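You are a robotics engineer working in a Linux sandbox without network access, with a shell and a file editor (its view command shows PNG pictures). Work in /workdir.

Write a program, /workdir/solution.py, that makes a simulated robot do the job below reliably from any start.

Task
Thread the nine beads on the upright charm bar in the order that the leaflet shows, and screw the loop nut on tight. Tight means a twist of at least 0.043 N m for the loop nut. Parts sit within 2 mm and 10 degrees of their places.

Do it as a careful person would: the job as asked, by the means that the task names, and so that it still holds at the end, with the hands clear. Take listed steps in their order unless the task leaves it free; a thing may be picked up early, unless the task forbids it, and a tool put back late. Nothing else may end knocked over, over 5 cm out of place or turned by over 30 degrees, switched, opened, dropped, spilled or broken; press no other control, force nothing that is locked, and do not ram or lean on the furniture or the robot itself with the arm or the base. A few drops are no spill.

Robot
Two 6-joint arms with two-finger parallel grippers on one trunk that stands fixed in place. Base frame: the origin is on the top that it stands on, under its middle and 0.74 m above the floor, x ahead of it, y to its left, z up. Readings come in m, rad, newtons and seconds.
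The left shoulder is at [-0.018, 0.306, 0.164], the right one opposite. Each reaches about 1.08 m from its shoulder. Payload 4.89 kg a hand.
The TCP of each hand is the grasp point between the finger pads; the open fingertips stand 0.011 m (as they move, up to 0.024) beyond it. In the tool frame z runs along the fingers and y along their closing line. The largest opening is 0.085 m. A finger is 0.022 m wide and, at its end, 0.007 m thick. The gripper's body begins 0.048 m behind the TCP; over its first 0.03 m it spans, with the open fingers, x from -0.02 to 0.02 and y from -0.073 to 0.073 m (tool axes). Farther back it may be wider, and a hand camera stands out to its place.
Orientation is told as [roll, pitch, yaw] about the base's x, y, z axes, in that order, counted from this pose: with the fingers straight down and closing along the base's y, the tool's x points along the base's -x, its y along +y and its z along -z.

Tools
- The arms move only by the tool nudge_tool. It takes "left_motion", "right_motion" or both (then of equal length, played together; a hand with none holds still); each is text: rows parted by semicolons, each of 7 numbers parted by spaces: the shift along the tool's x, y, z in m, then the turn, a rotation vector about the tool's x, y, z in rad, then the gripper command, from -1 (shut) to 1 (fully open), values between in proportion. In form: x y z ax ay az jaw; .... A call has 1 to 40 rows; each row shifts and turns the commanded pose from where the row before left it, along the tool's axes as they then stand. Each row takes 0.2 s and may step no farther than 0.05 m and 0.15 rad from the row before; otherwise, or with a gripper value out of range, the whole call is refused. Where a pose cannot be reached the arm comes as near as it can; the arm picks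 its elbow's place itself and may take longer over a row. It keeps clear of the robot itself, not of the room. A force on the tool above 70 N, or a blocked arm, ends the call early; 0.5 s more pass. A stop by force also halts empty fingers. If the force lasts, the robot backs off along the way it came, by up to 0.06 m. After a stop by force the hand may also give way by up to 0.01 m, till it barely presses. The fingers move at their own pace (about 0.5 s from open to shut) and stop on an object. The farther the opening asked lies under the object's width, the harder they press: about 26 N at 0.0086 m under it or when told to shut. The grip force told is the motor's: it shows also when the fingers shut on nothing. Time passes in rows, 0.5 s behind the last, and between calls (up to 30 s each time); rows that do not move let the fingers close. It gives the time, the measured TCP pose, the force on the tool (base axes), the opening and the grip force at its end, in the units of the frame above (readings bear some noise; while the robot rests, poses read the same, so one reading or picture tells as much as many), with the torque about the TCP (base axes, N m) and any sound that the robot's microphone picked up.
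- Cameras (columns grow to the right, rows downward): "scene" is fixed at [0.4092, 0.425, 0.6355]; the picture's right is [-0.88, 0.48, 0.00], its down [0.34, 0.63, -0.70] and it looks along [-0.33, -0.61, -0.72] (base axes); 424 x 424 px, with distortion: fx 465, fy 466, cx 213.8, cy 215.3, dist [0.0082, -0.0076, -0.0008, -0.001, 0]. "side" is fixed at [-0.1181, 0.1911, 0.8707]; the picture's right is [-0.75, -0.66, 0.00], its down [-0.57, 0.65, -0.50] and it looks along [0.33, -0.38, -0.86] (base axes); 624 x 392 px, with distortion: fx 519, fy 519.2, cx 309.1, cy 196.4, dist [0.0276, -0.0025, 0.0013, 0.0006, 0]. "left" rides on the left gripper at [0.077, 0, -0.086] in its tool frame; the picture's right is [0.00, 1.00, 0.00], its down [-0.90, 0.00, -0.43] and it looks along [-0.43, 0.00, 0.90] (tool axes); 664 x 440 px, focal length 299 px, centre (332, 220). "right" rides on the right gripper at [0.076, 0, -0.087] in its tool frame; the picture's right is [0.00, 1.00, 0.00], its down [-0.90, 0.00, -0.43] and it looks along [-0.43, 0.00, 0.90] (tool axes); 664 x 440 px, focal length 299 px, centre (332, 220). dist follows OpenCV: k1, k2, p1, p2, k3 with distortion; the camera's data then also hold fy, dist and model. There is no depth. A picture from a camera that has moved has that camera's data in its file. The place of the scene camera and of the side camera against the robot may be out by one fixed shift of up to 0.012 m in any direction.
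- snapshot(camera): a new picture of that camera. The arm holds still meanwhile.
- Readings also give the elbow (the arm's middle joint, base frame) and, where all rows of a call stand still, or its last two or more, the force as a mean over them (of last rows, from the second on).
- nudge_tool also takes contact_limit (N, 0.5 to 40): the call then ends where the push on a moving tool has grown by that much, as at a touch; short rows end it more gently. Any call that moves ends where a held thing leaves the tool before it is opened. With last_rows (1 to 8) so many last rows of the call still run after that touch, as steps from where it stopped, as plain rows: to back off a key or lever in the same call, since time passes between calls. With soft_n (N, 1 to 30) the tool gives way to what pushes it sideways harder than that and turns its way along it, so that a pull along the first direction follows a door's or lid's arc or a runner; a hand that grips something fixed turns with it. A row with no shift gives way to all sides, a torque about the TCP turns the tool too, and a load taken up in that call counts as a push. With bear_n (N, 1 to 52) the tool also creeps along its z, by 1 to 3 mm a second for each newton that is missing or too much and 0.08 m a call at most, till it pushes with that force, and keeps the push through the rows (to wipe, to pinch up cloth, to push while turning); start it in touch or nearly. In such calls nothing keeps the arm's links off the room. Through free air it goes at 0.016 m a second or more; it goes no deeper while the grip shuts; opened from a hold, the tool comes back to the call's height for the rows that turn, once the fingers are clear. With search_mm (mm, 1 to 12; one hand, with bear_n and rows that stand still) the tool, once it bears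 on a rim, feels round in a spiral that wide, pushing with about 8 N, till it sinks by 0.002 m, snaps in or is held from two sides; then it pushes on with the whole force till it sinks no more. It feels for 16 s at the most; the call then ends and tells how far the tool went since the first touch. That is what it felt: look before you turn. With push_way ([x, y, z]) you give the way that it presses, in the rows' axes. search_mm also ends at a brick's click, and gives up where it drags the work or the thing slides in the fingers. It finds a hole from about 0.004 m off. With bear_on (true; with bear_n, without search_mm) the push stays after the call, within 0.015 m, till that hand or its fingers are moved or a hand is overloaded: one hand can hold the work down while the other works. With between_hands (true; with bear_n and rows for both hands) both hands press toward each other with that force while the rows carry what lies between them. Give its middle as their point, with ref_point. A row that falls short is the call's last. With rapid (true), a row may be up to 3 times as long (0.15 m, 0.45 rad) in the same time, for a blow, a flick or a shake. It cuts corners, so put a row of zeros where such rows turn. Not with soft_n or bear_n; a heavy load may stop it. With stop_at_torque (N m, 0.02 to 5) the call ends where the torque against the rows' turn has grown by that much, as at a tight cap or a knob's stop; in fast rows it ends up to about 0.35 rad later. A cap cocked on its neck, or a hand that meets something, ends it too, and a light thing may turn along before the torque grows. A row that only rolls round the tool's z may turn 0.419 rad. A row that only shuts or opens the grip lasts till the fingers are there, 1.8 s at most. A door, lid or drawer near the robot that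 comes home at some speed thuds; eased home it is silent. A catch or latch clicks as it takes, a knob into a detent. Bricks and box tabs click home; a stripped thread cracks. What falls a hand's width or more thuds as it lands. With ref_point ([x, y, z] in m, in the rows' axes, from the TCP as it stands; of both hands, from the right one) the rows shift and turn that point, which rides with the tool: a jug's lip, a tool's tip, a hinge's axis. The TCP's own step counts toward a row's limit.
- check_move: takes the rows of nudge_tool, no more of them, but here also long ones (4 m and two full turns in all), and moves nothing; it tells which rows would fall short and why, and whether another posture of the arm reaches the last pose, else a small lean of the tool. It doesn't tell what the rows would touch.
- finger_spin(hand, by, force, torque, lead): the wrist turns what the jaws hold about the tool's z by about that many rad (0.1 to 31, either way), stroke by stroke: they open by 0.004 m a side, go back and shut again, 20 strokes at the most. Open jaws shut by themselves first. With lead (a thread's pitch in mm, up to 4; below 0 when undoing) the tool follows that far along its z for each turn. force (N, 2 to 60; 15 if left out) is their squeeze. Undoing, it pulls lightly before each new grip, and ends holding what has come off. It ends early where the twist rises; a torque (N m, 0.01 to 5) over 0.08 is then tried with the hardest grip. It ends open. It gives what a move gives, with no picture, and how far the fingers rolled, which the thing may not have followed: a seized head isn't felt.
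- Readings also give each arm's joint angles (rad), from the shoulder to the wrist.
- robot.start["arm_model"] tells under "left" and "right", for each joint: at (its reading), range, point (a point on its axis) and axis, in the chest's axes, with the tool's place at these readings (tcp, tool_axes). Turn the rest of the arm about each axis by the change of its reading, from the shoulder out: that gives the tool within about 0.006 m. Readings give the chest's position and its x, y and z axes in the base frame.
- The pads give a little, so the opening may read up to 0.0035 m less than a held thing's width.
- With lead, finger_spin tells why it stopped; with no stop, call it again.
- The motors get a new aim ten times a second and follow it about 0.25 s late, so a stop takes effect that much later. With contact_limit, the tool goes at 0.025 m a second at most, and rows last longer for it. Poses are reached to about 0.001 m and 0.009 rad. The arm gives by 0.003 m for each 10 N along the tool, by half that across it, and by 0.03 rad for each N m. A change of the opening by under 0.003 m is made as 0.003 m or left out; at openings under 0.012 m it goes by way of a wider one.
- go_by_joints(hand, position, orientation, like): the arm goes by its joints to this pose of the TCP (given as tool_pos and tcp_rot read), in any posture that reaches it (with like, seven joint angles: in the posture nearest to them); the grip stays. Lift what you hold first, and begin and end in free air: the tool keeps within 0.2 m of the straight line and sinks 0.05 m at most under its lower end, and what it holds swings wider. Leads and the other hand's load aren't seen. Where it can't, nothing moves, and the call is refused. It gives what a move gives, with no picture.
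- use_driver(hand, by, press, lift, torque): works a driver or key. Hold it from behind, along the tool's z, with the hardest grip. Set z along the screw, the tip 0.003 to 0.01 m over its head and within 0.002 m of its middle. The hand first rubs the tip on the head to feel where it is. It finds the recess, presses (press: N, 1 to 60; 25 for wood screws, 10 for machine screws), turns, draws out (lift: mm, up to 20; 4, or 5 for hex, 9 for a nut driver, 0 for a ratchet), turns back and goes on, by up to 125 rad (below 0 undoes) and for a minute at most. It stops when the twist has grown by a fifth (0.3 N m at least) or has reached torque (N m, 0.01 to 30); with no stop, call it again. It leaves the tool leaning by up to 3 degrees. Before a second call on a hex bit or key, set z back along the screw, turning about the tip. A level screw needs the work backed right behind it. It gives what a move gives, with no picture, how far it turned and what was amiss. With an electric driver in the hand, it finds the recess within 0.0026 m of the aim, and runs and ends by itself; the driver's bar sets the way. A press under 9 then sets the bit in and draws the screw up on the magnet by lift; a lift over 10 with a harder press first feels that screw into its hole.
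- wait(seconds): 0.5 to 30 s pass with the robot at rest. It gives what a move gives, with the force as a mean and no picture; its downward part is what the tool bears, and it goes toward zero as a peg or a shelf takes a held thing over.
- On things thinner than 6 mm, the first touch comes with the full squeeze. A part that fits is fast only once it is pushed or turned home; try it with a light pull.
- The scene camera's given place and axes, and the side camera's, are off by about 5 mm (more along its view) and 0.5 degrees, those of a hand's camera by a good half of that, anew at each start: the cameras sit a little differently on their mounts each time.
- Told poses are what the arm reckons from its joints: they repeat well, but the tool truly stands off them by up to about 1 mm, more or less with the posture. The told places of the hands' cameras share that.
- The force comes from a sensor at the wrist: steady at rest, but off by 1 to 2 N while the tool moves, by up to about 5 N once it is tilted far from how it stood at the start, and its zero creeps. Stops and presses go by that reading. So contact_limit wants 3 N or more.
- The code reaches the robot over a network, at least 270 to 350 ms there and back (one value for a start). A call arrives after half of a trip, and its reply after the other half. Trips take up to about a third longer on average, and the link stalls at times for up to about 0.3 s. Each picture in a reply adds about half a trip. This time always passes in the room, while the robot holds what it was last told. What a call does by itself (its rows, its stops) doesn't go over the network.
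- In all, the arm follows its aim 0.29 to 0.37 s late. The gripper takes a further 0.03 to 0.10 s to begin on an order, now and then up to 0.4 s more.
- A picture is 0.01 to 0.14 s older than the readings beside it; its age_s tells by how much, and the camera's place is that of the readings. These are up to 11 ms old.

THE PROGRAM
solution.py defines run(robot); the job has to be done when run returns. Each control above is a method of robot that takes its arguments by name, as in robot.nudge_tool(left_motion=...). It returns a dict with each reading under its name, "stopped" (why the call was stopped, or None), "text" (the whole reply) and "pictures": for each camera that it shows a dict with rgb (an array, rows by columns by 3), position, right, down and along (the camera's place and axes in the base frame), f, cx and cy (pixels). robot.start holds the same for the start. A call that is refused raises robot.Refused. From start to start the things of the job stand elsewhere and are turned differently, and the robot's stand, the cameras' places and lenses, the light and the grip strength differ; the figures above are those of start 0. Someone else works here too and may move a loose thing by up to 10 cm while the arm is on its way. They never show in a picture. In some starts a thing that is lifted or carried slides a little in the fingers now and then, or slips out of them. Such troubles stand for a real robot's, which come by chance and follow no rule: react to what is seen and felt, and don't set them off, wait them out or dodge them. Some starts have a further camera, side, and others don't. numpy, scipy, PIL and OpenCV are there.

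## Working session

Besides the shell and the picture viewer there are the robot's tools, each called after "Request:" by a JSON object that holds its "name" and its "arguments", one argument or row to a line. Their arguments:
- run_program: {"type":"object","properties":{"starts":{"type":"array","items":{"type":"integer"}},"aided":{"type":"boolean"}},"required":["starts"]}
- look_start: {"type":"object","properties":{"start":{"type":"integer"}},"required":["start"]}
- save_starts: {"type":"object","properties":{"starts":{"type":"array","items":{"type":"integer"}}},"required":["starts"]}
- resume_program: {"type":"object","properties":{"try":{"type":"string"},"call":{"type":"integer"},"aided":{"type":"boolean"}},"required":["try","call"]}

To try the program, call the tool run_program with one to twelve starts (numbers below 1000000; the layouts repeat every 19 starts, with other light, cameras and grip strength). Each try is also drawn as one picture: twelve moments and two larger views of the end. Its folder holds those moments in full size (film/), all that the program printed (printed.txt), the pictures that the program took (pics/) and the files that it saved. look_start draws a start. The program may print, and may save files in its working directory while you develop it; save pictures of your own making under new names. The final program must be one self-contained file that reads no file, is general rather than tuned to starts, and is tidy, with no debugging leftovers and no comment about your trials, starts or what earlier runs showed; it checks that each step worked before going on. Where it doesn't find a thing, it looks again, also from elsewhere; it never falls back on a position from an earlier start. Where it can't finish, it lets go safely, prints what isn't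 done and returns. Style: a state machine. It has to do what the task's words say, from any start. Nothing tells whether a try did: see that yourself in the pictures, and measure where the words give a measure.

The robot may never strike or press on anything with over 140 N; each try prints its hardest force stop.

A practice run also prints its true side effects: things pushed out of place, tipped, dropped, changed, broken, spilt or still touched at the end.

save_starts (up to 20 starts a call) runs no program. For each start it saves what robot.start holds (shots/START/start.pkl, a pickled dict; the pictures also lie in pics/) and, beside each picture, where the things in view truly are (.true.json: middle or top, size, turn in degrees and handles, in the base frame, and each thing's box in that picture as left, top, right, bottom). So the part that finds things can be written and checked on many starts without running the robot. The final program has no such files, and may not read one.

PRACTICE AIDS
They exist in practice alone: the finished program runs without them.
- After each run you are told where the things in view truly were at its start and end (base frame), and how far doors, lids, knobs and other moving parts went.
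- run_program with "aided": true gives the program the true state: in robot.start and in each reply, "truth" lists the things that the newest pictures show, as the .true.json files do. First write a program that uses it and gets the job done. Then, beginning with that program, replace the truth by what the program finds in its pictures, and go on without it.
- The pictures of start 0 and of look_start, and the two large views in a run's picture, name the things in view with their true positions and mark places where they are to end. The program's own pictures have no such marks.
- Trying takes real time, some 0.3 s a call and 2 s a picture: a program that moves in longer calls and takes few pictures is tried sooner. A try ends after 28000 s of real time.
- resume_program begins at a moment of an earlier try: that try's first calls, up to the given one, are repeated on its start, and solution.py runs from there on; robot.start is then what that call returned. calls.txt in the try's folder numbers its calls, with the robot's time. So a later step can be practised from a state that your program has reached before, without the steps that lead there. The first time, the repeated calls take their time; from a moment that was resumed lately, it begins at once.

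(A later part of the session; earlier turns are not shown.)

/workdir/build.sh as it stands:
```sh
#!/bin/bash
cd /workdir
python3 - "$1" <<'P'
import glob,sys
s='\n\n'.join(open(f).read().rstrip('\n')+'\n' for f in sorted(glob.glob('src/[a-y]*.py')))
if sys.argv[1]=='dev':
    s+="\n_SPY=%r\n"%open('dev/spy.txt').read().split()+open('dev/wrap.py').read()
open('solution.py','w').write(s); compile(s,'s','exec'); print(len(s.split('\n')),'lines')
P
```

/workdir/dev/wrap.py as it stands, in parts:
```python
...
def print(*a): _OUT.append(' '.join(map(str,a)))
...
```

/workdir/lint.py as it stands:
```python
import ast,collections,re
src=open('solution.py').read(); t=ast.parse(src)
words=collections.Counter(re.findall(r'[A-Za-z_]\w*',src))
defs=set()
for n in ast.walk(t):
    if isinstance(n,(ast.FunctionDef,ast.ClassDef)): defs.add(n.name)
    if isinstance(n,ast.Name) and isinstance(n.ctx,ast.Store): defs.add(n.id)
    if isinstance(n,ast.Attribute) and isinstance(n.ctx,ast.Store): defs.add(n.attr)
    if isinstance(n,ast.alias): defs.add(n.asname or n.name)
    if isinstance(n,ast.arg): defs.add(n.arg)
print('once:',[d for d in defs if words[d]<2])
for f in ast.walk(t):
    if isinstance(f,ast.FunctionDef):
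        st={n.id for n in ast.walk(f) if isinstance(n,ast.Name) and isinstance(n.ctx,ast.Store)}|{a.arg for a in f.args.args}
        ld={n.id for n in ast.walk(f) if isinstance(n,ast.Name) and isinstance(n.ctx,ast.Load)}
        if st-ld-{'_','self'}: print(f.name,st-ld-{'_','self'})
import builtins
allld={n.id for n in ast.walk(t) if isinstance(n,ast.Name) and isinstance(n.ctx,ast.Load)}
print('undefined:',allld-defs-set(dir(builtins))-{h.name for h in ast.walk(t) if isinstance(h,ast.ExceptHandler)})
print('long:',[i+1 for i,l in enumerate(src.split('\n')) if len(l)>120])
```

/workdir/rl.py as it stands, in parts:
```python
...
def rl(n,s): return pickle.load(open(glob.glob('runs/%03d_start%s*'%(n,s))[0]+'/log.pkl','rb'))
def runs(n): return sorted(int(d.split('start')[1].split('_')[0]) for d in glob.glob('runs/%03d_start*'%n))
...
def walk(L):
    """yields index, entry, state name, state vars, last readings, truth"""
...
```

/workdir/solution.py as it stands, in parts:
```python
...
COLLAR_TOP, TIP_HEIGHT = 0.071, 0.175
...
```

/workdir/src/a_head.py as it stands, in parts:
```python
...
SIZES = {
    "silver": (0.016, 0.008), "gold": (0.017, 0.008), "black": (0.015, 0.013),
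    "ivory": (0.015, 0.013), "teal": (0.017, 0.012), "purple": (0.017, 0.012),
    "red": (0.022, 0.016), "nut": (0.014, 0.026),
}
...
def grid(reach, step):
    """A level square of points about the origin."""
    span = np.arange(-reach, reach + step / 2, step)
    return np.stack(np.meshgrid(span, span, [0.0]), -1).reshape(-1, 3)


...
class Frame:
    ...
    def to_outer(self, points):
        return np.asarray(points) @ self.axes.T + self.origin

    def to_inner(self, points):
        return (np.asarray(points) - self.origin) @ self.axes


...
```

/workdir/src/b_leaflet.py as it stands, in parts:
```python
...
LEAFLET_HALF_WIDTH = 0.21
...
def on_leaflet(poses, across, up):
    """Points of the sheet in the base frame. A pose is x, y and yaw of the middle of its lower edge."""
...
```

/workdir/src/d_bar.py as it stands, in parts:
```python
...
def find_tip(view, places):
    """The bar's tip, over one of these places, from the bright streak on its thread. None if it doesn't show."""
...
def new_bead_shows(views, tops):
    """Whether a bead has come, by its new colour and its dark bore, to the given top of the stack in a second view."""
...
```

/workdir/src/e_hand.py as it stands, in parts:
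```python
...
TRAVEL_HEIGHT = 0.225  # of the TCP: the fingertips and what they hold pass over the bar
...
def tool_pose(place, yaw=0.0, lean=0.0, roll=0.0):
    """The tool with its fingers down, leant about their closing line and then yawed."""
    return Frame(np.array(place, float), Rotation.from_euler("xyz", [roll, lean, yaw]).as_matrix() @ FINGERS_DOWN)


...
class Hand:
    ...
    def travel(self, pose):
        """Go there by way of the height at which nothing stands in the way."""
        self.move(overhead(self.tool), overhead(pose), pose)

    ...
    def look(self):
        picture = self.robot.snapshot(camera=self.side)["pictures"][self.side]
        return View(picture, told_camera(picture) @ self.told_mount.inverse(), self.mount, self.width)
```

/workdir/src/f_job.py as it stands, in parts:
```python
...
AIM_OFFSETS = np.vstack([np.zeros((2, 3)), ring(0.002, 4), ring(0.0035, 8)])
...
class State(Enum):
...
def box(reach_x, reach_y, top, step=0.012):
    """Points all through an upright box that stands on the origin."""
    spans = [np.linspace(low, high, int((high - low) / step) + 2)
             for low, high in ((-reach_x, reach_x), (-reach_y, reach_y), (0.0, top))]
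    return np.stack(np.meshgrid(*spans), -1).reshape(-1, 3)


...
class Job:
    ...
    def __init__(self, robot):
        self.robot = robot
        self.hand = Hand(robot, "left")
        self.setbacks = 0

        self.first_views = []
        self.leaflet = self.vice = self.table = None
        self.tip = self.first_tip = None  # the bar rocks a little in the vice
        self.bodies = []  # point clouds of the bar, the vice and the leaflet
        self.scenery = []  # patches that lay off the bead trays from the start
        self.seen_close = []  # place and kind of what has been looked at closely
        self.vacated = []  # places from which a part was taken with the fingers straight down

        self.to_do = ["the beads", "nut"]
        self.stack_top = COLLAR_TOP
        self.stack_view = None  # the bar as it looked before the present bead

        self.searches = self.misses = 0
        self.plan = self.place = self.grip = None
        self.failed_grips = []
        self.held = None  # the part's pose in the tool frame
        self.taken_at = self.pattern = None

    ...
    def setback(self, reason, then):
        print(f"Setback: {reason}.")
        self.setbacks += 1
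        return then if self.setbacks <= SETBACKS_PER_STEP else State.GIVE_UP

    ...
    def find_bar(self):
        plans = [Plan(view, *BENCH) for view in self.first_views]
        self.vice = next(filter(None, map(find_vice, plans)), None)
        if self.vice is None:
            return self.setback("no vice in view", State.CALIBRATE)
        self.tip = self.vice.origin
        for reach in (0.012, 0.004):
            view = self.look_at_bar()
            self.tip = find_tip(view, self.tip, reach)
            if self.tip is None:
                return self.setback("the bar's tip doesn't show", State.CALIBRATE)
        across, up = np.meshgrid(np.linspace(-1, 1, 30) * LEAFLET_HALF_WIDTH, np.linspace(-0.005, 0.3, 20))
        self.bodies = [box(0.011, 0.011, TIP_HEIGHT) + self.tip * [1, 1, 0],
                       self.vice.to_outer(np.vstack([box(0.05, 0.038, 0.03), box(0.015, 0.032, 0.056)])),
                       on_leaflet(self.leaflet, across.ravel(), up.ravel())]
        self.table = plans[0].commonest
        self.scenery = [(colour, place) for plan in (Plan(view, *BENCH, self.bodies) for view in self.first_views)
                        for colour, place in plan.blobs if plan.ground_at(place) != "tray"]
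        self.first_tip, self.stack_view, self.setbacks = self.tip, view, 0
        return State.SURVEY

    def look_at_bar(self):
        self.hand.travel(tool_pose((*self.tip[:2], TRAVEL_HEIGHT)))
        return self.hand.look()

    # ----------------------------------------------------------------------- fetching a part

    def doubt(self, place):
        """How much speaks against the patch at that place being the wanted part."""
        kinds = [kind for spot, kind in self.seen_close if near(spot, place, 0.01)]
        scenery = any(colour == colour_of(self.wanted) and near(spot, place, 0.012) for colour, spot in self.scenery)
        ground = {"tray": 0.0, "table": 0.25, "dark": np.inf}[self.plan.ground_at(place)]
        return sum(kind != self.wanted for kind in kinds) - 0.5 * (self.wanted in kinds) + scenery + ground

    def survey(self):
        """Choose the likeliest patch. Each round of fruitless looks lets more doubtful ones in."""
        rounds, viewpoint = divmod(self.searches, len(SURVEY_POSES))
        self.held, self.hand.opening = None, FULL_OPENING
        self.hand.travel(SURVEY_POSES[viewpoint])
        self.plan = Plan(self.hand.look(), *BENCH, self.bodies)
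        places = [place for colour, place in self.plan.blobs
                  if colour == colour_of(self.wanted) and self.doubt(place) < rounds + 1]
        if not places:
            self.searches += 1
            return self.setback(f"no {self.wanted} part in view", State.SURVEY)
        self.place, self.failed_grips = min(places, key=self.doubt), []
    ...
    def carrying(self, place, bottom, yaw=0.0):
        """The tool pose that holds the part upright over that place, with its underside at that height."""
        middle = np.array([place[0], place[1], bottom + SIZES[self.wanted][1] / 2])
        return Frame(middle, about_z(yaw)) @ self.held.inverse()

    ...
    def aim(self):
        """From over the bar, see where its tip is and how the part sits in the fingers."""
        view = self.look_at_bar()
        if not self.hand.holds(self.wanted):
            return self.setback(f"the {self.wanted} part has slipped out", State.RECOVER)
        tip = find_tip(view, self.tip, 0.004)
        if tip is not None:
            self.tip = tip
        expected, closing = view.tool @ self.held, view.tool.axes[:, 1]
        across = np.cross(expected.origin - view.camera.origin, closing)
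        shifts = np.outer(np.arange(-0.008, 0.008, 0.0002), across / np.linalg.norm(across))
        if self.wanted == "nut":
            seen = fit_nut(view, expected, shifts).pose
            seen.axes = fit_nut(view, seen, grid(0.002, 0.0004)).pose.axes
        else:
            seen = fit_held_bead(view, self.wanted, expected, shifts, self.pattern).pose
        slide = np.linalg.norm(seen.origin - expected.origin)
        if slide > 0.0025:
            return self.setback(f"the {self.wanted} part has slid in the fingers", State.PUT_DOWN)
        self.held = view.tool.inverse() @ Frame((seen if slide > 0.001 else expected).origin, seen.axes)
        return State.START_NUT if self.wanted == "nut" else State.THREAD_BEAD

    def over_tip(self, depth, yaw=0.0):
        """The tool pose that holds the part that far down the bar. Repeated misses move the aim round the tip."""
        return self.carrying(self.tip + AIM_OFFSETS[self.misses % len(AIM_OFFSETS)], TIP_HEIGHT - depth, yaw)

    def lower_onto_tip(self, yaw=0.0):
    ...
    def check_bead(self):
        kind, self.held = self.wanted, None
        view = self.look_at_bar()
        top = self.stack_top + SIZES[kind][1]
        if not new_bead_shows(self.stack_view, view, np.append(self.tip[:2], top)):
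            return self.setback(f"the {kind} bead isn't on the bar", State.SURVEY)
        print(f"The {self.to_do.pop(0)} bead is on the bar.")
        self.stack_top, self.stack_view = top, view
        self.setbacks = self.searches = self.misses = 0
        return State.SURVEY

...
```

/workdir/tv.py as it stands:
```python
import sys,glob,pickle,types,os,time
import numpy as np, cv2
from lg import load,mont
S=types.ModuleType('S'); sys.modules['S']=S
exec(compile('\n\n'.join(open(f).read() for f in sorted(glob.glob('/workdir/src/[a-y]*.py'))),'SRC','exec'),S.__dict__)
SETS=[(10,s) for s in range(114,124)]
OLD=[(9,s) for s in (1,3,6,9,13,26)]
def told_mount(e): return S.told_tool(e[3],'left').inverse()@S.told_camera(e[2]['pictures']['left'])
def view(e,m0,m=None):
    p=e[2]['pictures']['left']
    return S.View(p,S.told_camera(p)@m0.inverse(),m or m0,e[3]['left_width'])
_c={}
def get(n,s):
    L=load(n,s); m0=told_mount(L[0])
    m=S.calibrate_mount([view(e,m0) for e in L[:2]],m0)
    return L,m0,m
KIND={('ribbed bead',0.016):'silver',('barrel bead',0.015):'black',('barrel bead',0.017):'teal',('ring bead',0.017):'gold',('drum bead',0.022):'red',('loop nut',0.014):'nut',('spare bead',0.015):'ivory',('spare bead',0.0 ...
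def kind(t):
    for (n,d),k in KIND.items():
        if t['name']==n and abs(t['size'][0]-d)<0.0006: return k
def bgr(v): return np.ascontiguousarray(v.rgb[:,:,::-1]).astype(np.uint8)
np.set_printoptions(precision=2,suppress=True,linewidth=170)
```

```bash
cd /workdir; python3 - <<'P'
p='src/f_job.py'; s=open(p).read()
def rep(a,b):
    global s
    assert s.count(a)==1,(s.count(a),a)
    s=s.replace(a,b)
rep('''        self.tip = self.first_tip = None  # the bar rocks a little in the vice
        self.bodies = []  # point clouds of the bar, the vice and the leaflet
''','''        self.tip = self.first_tip = None
''')
rep('''        self.stack_view = None  # the bar as it looked before the present bead
''','''        self.stack_view = self.stack_tip = None  # the bar as it looked and stood before the present bead
''')
a=s.index('        self.tip = self.vice.origin\n'); b=s.index('        self.table = plans[0]')
s=s[:a]+'''        self.tip = self.vice.origin
        for reach in (0.012, 0.004):
            view = self.look_at_bar()
            self.tip = find_tip(view, self.tip + grid(reach, 0.0002))
            if self.tip is None:
                return self.setback("the bar's tip doesn't show", State.CALIBRATE)
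'''+s[b:]
rep('''        self.first_tip, self.stack_view, self.setbacks = self.tip, view, 0
''','''        self.first_tip = self.stack_tip = self.tip
        self.stack_view, self.setbacks = view, 0
''')
rep('''        return self.hand.look()

    # ----------------------------------------------------------------------- fetching a part
''','''        return self.hand.look()

    def follow_tip(self, view):
        tip = find_tip(view, self.tip + (grid(1, 0.02) * TIP_PLAY) @ self.vice.axes.T)
        if tip is not None:
            self.tip = tip

    def on_bar(self, tip, height):
        """The point of the bar's axis at that height: it leans from the middle of the vice's jaws to its tip."""
        foot = self.vice.to_outer([self.vice.to_inner(self.first_tip)[0], 0.0, FOOT_HEIGHT])
        return foot + (tip - foot) * (height - FOOT_HEIGHT) / (TIP_HEIGHT - FOOT_HEIGHT)

    @property
    def bodies(self):
        """Point clouds of the bar, the vice and the leaflet."""
        across, up = np.meshgrid(np.linspace(-1, 1, 30) * LEAFLET_HALF_WIDTH, np.linspace(-0.005, 0.3, 20))
        return [box(0.011, 0.011, TIP_HEIGHT) + self.tip * [1, 1, 0],
                self.vice.to_outer(np.vstack([box(0.05, 0.038, 0.03), box(0.015, 0.032, 0.056)])),
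                on_leaflet(self.leaflet, across.ravel(), up.ravel())]

    # ----------------------------------------------------------------------- fetching a part
''')
rep('''        tip = find_tip(view, self.tip, 0.004)
        if tip is not None:
            self.tip = tip
        expected,''','''        self.follow_tip(view)
        expected,''')
rep('''        return self.carrying(self.tip + AIM_OFFSETS[self.misses % len(AIM_OFFSETS)], TIP_HEIGHT - depth, yaw)
''','''        place = self.on_bar(self.tip, TIP_HEIGHT - depth) + AIM_OFFSETS[self.misses % len(AIM_OFFSETS)]
        return self.carrying(place, place[2], yaw)
''')
rep('''        top = self.stack_top + SIZES[kind][1]
        if not new_bead_shows(self.stack_view, view, np.append(self.tip[:2], top)):
''','''        self.follow_tip(view)
        top = self.stack_top + SIZES[kind][1]
        if not new_bead_shows((self.stack_view, view), [self.on_bar(tip, top) for tip in (self.stack_tip, self.tip)]):
''')
rep('''        self.stack_top, self.stack_view = top, view
''','''        self.stack_top, self.stack_view, self.stack_tip = top, view, self.tip
''')
open(p,'w').write(s)
P
./build.sh final; python3 lint.py; grep -n "over_tip\|carrying(" src/f_job.py
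```

```text
1127 lines
once: ['park', 'find_bar', '__matmul__', 'thread_bead', 'approach', 'recover', 'give_up', 'withdraw', 'start_nut', 'read_leaflet', 'put_down', 'check_bead', 'calibrate', 'tighten', 'survey', 'grasp']
undefined: set()
long: []
305:    def carrying(self, place, bottom, yaw=0.0):
322:            pose = self.carrying(place, TRAY_FLOOR)
353:    def over_tip(self, depth, yaw=0.0):
356:        return self.carrying(place, place[2], yaw)
360:        self.hand.settle(self.over_tip(-0.015, yaw))
361:        self.hand.feel(self.over_tip(0.011, yaw))
362:        return self.over_tip(0.0, yaw).origin[2] - self.hand.tool.origin[2]
373:        hand.feel(self.over_tip(depth), force=4.0, step=0.005)
393:        return min((pendant, pendant - np.pi), key=lambda yaw: abs(angles_of(self.carrying(self.tip, 0, yaw))[0]))
```

```bash
cd /workdir; python3 - <<'P'
p='src/f_job.py'; s=open(p).read()
def rep(a,b):
    global s
    assert s.count(a)==1,(s.count(a),a)
    s=s.replace(a,b)
rep('''    def look_at_bar(self):
        self.hand.travel(tool_pose((*self.tip[:2], TRAVEL_HEIGHT)))
''','''    def look_at_bar(self, ahead=0.0):
        self.hand.travel(tool_pose((self.tip[0] + ahead, self.tip[1], TRAVEL_HEIGHT)))
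''')
rep('''        tip = find_tip(view, self.tip + (grid(1, 0.02) * TIP_PLAY) @ self.vice.axes.T)
        if tip is not None:
''','''        """See where the tip has got to. If it doesn't show in this view, look again from elsewhere."""
        places = self.tip + (grid(1, 0.02) * TIP_PLAY) @ self.vice.axes.T
        tip = find_tip(view, places)
        if tip is None:
            tip = find_tip(self.look_at_bar(ahead=0.012), places)
        if tip is not None:
''')
open(p,'w').write(s)
P
./build.sh final; python3 lint.py; ./build.sh dev
```

```text
1131 lines
once: ['__matmul__', 'approach', 'find_bar', 'calibrate', 'tighten', 'recover', 'start_nut', 'grasp', 'read_leaflet', 'thread_bead', 'withdraw', 'put_down', 'give_up', 'park', 'check_bead', 'survey']
undefined: set()
long: []
1176 lines
```

Request:
{"name": "run_program", "arguments": {
  "starts": [544,551,542,545,563,582],
  "aided": true
}}

```text
start 544: the program ran to its end; ended at 580 s after 251 calls; force stops 0; side effects: none; picture: runs/026_start544/film.png
truly, at the start (base frame, m): ribbed bead middle [0.193, 0.111, 0.008], turned -86.0 degrees; barrel bead middle [0.189, -0.203, 0.011], turned -103.0 degrees; ring bead middle [0.247, 0.067, 0.008], turned -86.0 degrees; barrel bead middle [0.248, -0.168, 0.01], turned -103.0 degrees; drum bead middle [0.143, 0.107, 0.012], turned -86.0 degrees; barrel bead middle [0.147, 0.059, 0.01], turned -86.0 degrees; ring bead middle [0.238, -0.214, 0.008], turned -103.0 degrees; barrel bead middle [0.297, -0.178, 0.011], turned -103.0 degrees; ribbed bead middle [0.286, -0.225, 0.008], turned -103.0 degrees; loop nut middle [0.199, -0.157, 0.017], turned -78.0 degrees; charm leaflet middle [0.522, -0.063, 0.133], turned -79.0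 degrees; square stone middle [0.325, 0.235, 0.01], turned -117.0 degrees; charm bar middle [0.26, -0.042, 0.094], turned -90.0 degrees; spare stone middle [0.328, 0.286, 0.01], turned -70.0 degrees; collar leaflet middle [0.509, 0.445, 0.133], turned -90.0 degrees; spare bead middle [0.243, 0.115, 0.011], turned -86.0 degrees
truly, at the end (base frame, m): ribbed bead middle [0.26, -0.041, 0.075], turned -102.0 degrees; barrel bead middle [0.26, -0.042, 0.154], turned -104.0 degrees; ring bead middle [0.259, -0.042, 0.143], turned -57.0 degrees; barrel bead middle [0.259, -0.042, 0.133], turned -102.0 degrees; drum bead middle [0.259, -0.042, 0.119], turned -57.0 degrees; barrel bead middle [0.26, -0.041, 0.106], turned -83.0 degrees; ring bead middle [0.26, -0.042, 0.096], turned -86.0 degrees; barrel bead middle [0.26, -0.041, 0.085], turned -130.0 degrees; ribbed bead middle [0.26, -0.042, 0.164], turned -86.0 degrees; loop nut middle [0.26, -0.043, 0.183], turned -93.0 degrees; charm bar middle [0.26, -0.041, 0.094], turned -90.0 degrees; spare bead middle [0.197, 0.063, 0.01], turned -86.0 degrees; spare bead middle [0.243, 0.115, 0.011], turned -86.0 degrees; bead tray middle [0.195, 0.087, 0.005], turned -86.0 degrees; bead tray middle [0.243, -0.191, 0.005], turned -103.0 degrees; charm leaflet middle [0.522, -0.063, 0.133], turned -79.0 degrees
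['Done.'] 2 setbacks

start 551: the program ran to its end; ended at 629 s after 309 calls; force stops 0; side effects: none; picture: runs/026_start551/film.png
truly, at the start (base frame, m): ribbed bead middle [0.235, 0.038, 0.008], turned -92.0 degrees; barrel bead middle [0.122, -0.305, 0.011], turned -89.0 degrees; ring bead middle [0.283, -0.012, 0.008], turned -92.0 degrees; barrel bead middle [0.171, -0.256, 0.01], turned -89.0 degrees; drum bead middle [0.185, 0.04, 0.012], turned -92.0 degrees; barrel bead middle [0.183, -0.008, 0.01], turned -92.0 degrees; ring bead middle [0.172, -0.304, 0.008], turned -89.0 degrees; barrel bead middle [0.221, -0.255, 0.011], turned -89.0 degrees; ribbed bead middle [0.222, -0.303, 0.008], turned -89.0 degrees; loop nut middle [0.121, -0.257, 0.017], turned -64.0 degrees; charm leaflet middle [0.488, -0.128, 0.133], turned -91.0 degrees; charm bar middle [0.26, -0.142, 0.094], turned -90.0 degrees; spare bead middle [0.285, 0.036, 0.011], turned -92.0 degrees; square stone middle [0.325, 0.135, 0.01], turned -117.0 degrees; spare bead middle [0.233, -0.01, 0.01], turned -92.0 degrees; bead tray middle [0.234, 0.014, 0.005], turned -92.0 degrees
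truly, at the end (base frame, m): ribbed bead middle [0.26, -0.142, 0.075], turned -94.0 degrees; barrel bead middle [0.26, -0.143, 0.154], turned 60.0 degrees; ring bead middle [0.26, -0.142, 0.096], turned -93.0 degrees; barrel bead middle [0.26, -0.143, 0.133], turned -89.0 degrees; drum bead middle [0.26, -0.143, 0.119], turned -61.0 degrees; barrel bead middle [0.26, -0.142, 0.106], turned -93.0 degrees; ring bead middle [0.26, -0.143, 0.143], turned -74.0 degrees; barrel bead middle [0.26, -0.142, 0.085], turned -99.0 degrees; ribbed bead middle [0.26, -0.144, 0.164], turned -48.0 degrees; loop nut middle [0.26, -0.144, 0.183], turned -92.0 degrees; charm bar middle [0.26, -0.142, 0.094], turned -90.0 degrees; charm leaflet middle [0.488, -0.128, 0.133], turned -91.0 degrees; spare bead middle [0.233, -0.01, 0.01], turned -92.0 degrees; bead tray middle [0.234, 0.014, 0.005], turned -92.0 degrees; bead tray middle [0.171, -0.281, 0.005], turned -89.0 degrees; spare bead middle [0.285, 0.036, 0.011], turned -92.0 degrees
['Done.'] 2 setbacks

start 542: the program ran to its end; ended at 663 s after 284 calls; force stops 0; side effects: none; picture: runs/026_start542/film.png
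truly, at the start (base frame, m): ribbed bead middle [0.332, 0.075, 0.008], turned -82.0 degrees; barrel bead middle [0.224, -0.296, 0.011], turned -87.0 degrees; ring bead middle [0.388, 0.035, 0.008], turned -82.0 degrees; barrel bead middle [0.271, -0.245, 0.01], turned -87.0 degrees; drum bead middle [0.282, 0.068, 0.012], turned -82.0 degrees; barrel bead middle [0.289, 0.021, 0.01], turned -82.0 degrees; ring bead middle [0.274, -0.293, 0.008], turned -87.0 degrees; barrel bead middle [0.321, -0.242, 0.011], turned -87.0 degrees; ribbed bead middle [0.324, -0.29, 0.008], turned -87.0 degrees; loop nut middle [0.221, -0.248, 0.017], turned -62.0 degrees; charm leaflet middle [0.567, -0.135, 0.133], turned -85.0 degrees; spare bead middle [0.381, 0.083, 0.011], turned -82.0 degrees; square stone middle [0.375, 0.185, 0.01], turned -117.0 degrees; spare bead middle [0.338, 0.028, 0.01], turned -82.0 degrees; bead tray middle [0.335, 0.052, 0.005], turned -82.0 degrees; charm bar middle [0.31, -0.092, 0.094], turned -90.0 degrees
truly, at the end (base frame, m): ribbed bead middle [0.311, -0.091, 0.075], turned -99.0 degrees; barrel bead middle [0.31, -0.093, 0.154], turned -163.0 degrees; ring bead middle [0.31, -0.093, 0.143], turned -80.0 degrees; barrel bead middle [0.31, -0.092, 0.106], turned -76.0 degrees; drum bead middle [0.31, -0.092, 0.119], turned -79.0 degrees; barrel bead middle [0.31, -0.093, 0.133], turned -79.0 degrees; ring bead middle [0.31, -0.092, 0.096], turned -83.0 degrees; barrel bead middle [0.31, -0.092, 0.085], turned -34.0 degrees; ribbed bead middle [0.31, -0.093, 0.164], turned -42.0 degrees; loop nut middle [0.31, -0.094, 0.183], turned -87.0 degrees; charm bar middle [0.31, -0.092, 0.094], turned -88.0 degrees; spare bead middle [0.339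, 0.028, 0.01], turned -82.0 degrees; bead tray middle [0.335, 0.052, 0.005], turned -82.0 degrees; charm leaflet middle [0.567, -0.135, 0.133], turned -85.0 degrees; spare bead middle [0.381, 0.082, 0.011], turned -82.0 degrees; bead tray middle [0.272, -0.269, 0.005], turned -87.0 degrees
['Done.'] 2 setbacks

start 545: the program ran to its end; ended at 648 s after 279 calls; force stops 0; side effects: none; picture: runs/026_start545/film.png
truly, at the start (base frame, m): ribbed bead middle [0.198, 0.027, 0.008], turned -95.0 degrees; barrel bead middle [0.218, -0.329, 0.011], turned -101.0 degrees; ring bead middle [0.244, -0.026, 0.008], turned -95.0 degrees; barrel bead middle [0.276, -0.292, 0.01], turned -101.0 degrees; drum bead middle [0.148, 0.031, 0.012], turned -95.0 degrees; barrel bead middle [0.144, -0.017, 0.01], turned -95.0 degrees; ring bead middle [0.267, -0.339, 0.008], turned -101.0 degrees; barrel bead middle [0.325, -0.301, 0.011], turned -101.0 degrees; ribbed bead middle [0.316, -0.348, 0.008], turned -101.0 degrees; loop nut middle [0.227, -0.282, 0.017], turned -76.0 degrees; charm leaflet middle [0.562, -0.246, 0.133], turned -101.0 degrees; charm bar middle [0.31, -0.142, 0.094], turned -90.0 degrees; square stone middle [0.375, 0.135, 0.01], turned -117.0 degrees; drop stone middle [0.326, 0.136, 0.01], turned -66.0 degrees; spare stone middle [0.378, 0.186, 0.01], turned -70.0 degrees; spare bead middle [0.248, 0.022, 0.011], turned -95.0 degrees
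truly, at the end (base frame, m): ribbed bead middle [0.31, -0.142, 0.075], turned -110.0 degrees; barrel bead middle [0.31, -0.144, 0.154], turned -178.0 degrees; ring bead middle [0.31, -0.143, 0.096], turned -108.0 degrees; barrel bead middle [0.31, -0.143, 0.106], turned -95.0 degrees; drum bead middle [0.31, -0.143, 0.119], turned -91.0 degrees; barrel bead middle [0.31, -0.144, 0.133], turned -92.0 degrees; ring bead middle [0.31, -0.144, 0.143], turned -111.0 degrees; barrel bead middle [0.31, -0.142, 0.085], turned -41.0 degrees; ribbed bead middle [0.31, -0.145, 0.164], turned -105.0 degrees; loop nut middle [0.31, -0.145, 0.183], turned -96.0 degrees; charm bar middle [0.31, -0.142, 0.094], turned -90.0 degrees; spare bead middle [0.194, -0.021, 0.01], turned -95.0 degrees; spare bead middle [0.248, 0.022, 0.011], turned -95.0 degrees; charm leaflet middle [0.562, -0.246, 0.133], turned -101.0 degrees; bead tray middle [0.271, -0.315, 0.005], turned -101.0 degrees; bead tray middle [0.196, 0.003, 0.005], turned -95.0 degrees
['Done.'] 3 setbacks

start 563: the program ran to its end; ended at 583 s after 257 calls; force stops 0; side effects: none; picture: runs/026_start563/film.png
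truly, at the start (base frame, m): ribbed bead middle [0.193, 0.111, 0.008], turned -86.0 degrees; barrel bead middle [0.189, -0.203, 0.011], turned -103.0 degrees; ring bead middle [0.247, 0.067, 0.008], turned -86.0 degrees; barrel bead middle [0.248, -0.168, 0.01], turned -103.0 degrees; drum bead middle [0.143, 0.107, 0.012], turned -86.0 degrees; barrel bead middle [0.147, 0.059, 0.01], turned -86.0 degrees; ring bead middle [0.238, -0.214, 0.008], turned -103.0 degrees; barrel bead middle [0.297, -0.179, 0.011], turned -103.0 degrees; ribbed bead middle [0.286, -0.225, 0.008], turned -103.0 degrees; loop nut middle [0.199, -0.157, 0.017], turned -78.0 degrees; charm leaflet middle [0.522, -0.063, 0.133], turned -79.0 degrees; square stone middle [0.325, 0.235, 0.01], turned -117.0 degrees; collar leaflet middle [0.509, 0.445, 0.133], turned -90.0 degrees; spare stone middle [0.328, 0.286, 0.01], turned -70.0 degrees; charm bar middle [0.26, -0.042, 0.094], turned -90.0 degrees; drop stone middle [0.276, 0.236, 0.01], turned -66.0 degrees
truly, at the end (base frame, m): ribbed bead middle [0.26, -0.042, 0.075], turned -82.0 degrees; barrel bead middle [0.26, -0.043, 0.154], turned -102.0 degrees; ring bead middle [0.26, -0.043, 0.143], turned -56.0 degrees; barrel bead middle [0.26, -0.042, 0.106], turned -101.0 degrees; drum bead middle [0.26, -0.043, 0.119], turned -56.0 degrees; barrel bead middle [0.26, -0.043, 0.133], turned -78.0 degrees; ring bead middle [0.259, -0.042, 0.096], turned -86.0 degrees; barrel bead middle [0.26, -0.041, 0.085], turned -104.0 degrees; ribbed bead middle [0.26, -0.043, 0.164], turned -72.0 degrees; loop nut middle [0.26, -0.043, 0.183], turned -95.0 degrees; charm bar middle [0.26, -0.042, 0.094], turned -90.0 degrees; spare bead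 middle [0.197, 0.063, 0.01], turned -86.0 degrees; spare bead middle [0.243, 0.115, 0.011], turned -86.0 degrees; bead tray middle [0.195, 0.087, 0.005], turned -86.0 degrees; bead tray middle [0.243, -0.191, 0.005], turned -103.0 degrees; charm leaflet middle [0.522, -0.063, 0.133], turned -79.0 degrees
['Done.'] 2 setbacks

start 582: the program ran to its end; ended at 573 s after 250 calls; force stops 0; side effects: none; picture: runs/026_start582/film.png
truly, at the start (base frame, m): ribbed bead middle [0.193, 0.111, 0.008], turned -86.0 degrees; barrel bead middle [0.189, -0.203, 0.011], turned -103.0 degrees; ring bead middle [0.247, 0.067, 0.008], turned -86.0 degrees; barrel bead middle [0.248, -0.168, 0.01], turned -103.0 degrees; drum bead middle [0.143, 0.107, 0.012], turned -86.0 degrees; barrel bead middle [0.147, 0.059, 0.01], turned -86.0 degrees; ring bead middle [0.238, -0.214, 0.008], turned -103.0 degrees; barrel bead middle [0.297, -0.178, 0.011], turned -103.0 degrees; ribbed bead middle [0.286, -0.225, 0.008], turned -103.0 degrees; loop nut middle [0.199, -0.157, 0.017], turned -78.0 degrees; collar leaflet middle [0.509, 0.445, 0.133], turned -90.0 degrees; charm leaflet middle [0.522, -0.063, 0.133], turned -79.0 degrees; square stone middle [0.325, 0.235, 0.01], turned -117.0 degrees; spare stone middle [0.328, 0.286, 0.01], turned -70.0 degrees; drop stone middle [0.276, 0.236, 0.01], turned -66.0 degrees
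truly, at the end (base frame, m): ribbed bead middle [0.26, -0.042, 0.075], turned -101.0 degrees; barrel bead middle [0.26, -0.043, 0.154], turned -105.0 degrees; ring bead middle [0.26, -0.043, 0.143], turned -87.0 degrees; barrel bead middle [0.26, -0.042, 0.133], turned -104.0 degrees; drum bead middle [0.26, -0.042, 0.119], turned -43.0 degrees; barrel bead middle [0.26, -0.042, 0.106], turned -84.0 degrees; ring bead middle [0.26, -0.042, 0.096], turned -130.0 degrees; barrel bead middle [0.26, -0.042, 0.085], turned -39.0 degrees; ribbed bead middle [0.26, -0.043, 0.164], turned -72.0 degrees; loop nut middle [0.26, -0.043, 0.183], turned -90.0 degrees; charm bar middle [0.26, -0.042, 0.094], turned -90.0 degrees; spare bead middle [0.197, 0.063, 0.01], turned -86.0 degrees; spare bead middle [0.243, 0.115, 0.011], turned -86.0 degrees; bead tray middle [0.195, 0.087, 0.005], turned -86.0 degrees; bead tray middle [0.243, -0.191, 0.005], turned -103.0 degrees; charm leaflet middle [0.522, -0.063, 0.133], turned -79.0 degrees
['Done.'] 2 setbacks
```

```bash
cd /workdir; ./build.sh final >/dev/null; cat > b9.py <<'P'
from rl import *
n=int(sys.argv[1])
for s in runs(n):
    L=rl(n,s); t0=None; out=[]
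    for i,e,st,V,R,T in walk(L):
        if e[0]=='fn' and e[1]=='find_tip':
            if st=='find_bar': t0=e[3]
            elif st=='check_bead' or e[3] is None: out.append('None' if e[3] is None else '%+.1f/%+.1f'%tuple((e[3]-t0)[:2]*1e3))
    print(s,'t0',t0[:2],'vice',V['vice'][1][:2],' '.join(out)); print('    ',[(i,e[1][:40]) for i,e in enumerate(L) if e[0]=='setback'])
P
python3 b9.py 26; python3 rl.py 25 545
```

```text
542 t0 [ 0.3098 -0.0935] vice [ 0.3085 -0.0916] +0.2/-0.0 +0.2/-1.0 +0.4/-2.3 +0.9/-2.9 +1.0/-2.4 +1.0/-2.7 +0.8/-3.1 +0.8/-2.8 +1.1/-2.8
     [(38, 'that is nut, not silver'), (348, "the bead didn't go over the bar's tip")]
544 t0 [ 0.2594 -0.0425] vice [ 0.2615 -0.0384] -0.3/-0.1 -0.2/-0.1 -0.2/-0.1 -0.1/-0.1 -0.2/-0.1 -0.3/-0.1 -0.3/-0.2 -0.0/-0.3 +0.2/-0.6
     [(38, 'that is ivory, not silver'), (320, 'that is nut, not silver')]
545 t0 [ 0.3103 -0.1428] vice [ 0.3085 -0.1391] -0.2/+0.2 +0.4/-0.0 +0.2/+0.1 +0.9/-0.1 +0.7/-0.3 +0.5/-0.1 +0.3/-0.2 +0.4/-0.2 +1.2/-0.5
     [(38, 'that is ivory, not silver'), (319, 'that is nut, not silver'), (390, "the nut hasn't caught the thread")]
551 t0 [ 0.2602 -0.1433] vice [ 0.2625 -0.1397] +0.1/-0.5 -0.2/-0.9 +0.0/-0.8 +0.3/-0.9 +0.3/-0.9 +0.8/-2.4 +0.5/-2.4 +0.8/-2.6 +0.9/-3.0
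     [(363, 'that is ivory, not silver'), (374, 'that is nut, not silver')]
563 t0 [ 0.2591 -0.0433] vice [ 0.2603 -0.0425] +0.0/-0.5 +0.2/-1.1 -0.0/-2.2 -0.3/-2.7 -0.7/-2.8 -0.3/-2.8 -0.8/-2.7 -1.2/-2.5 -0.6/-2.6
     [(38, 'that is ivory, not silver'), (319, 'that is nut, not silver')]
582 t0 [ 0.2594 -0.0429] vice [ 0.2695 -0.0401] -0.2/-0.1 -0.1/+0.0 -0.1/+0.2 +1.1/-0.5 -0.3/-0.9 +0.1/-1.1 +0.7/-1.5 +0.5/-1.8 +0.6/-2.0
     [(38, 'that is ivory, not silver'), (318, 'that is nut, not silver')]
[(305, 'that is ivory, not silver'), (316, 'that is nut, not silver')] 402
```

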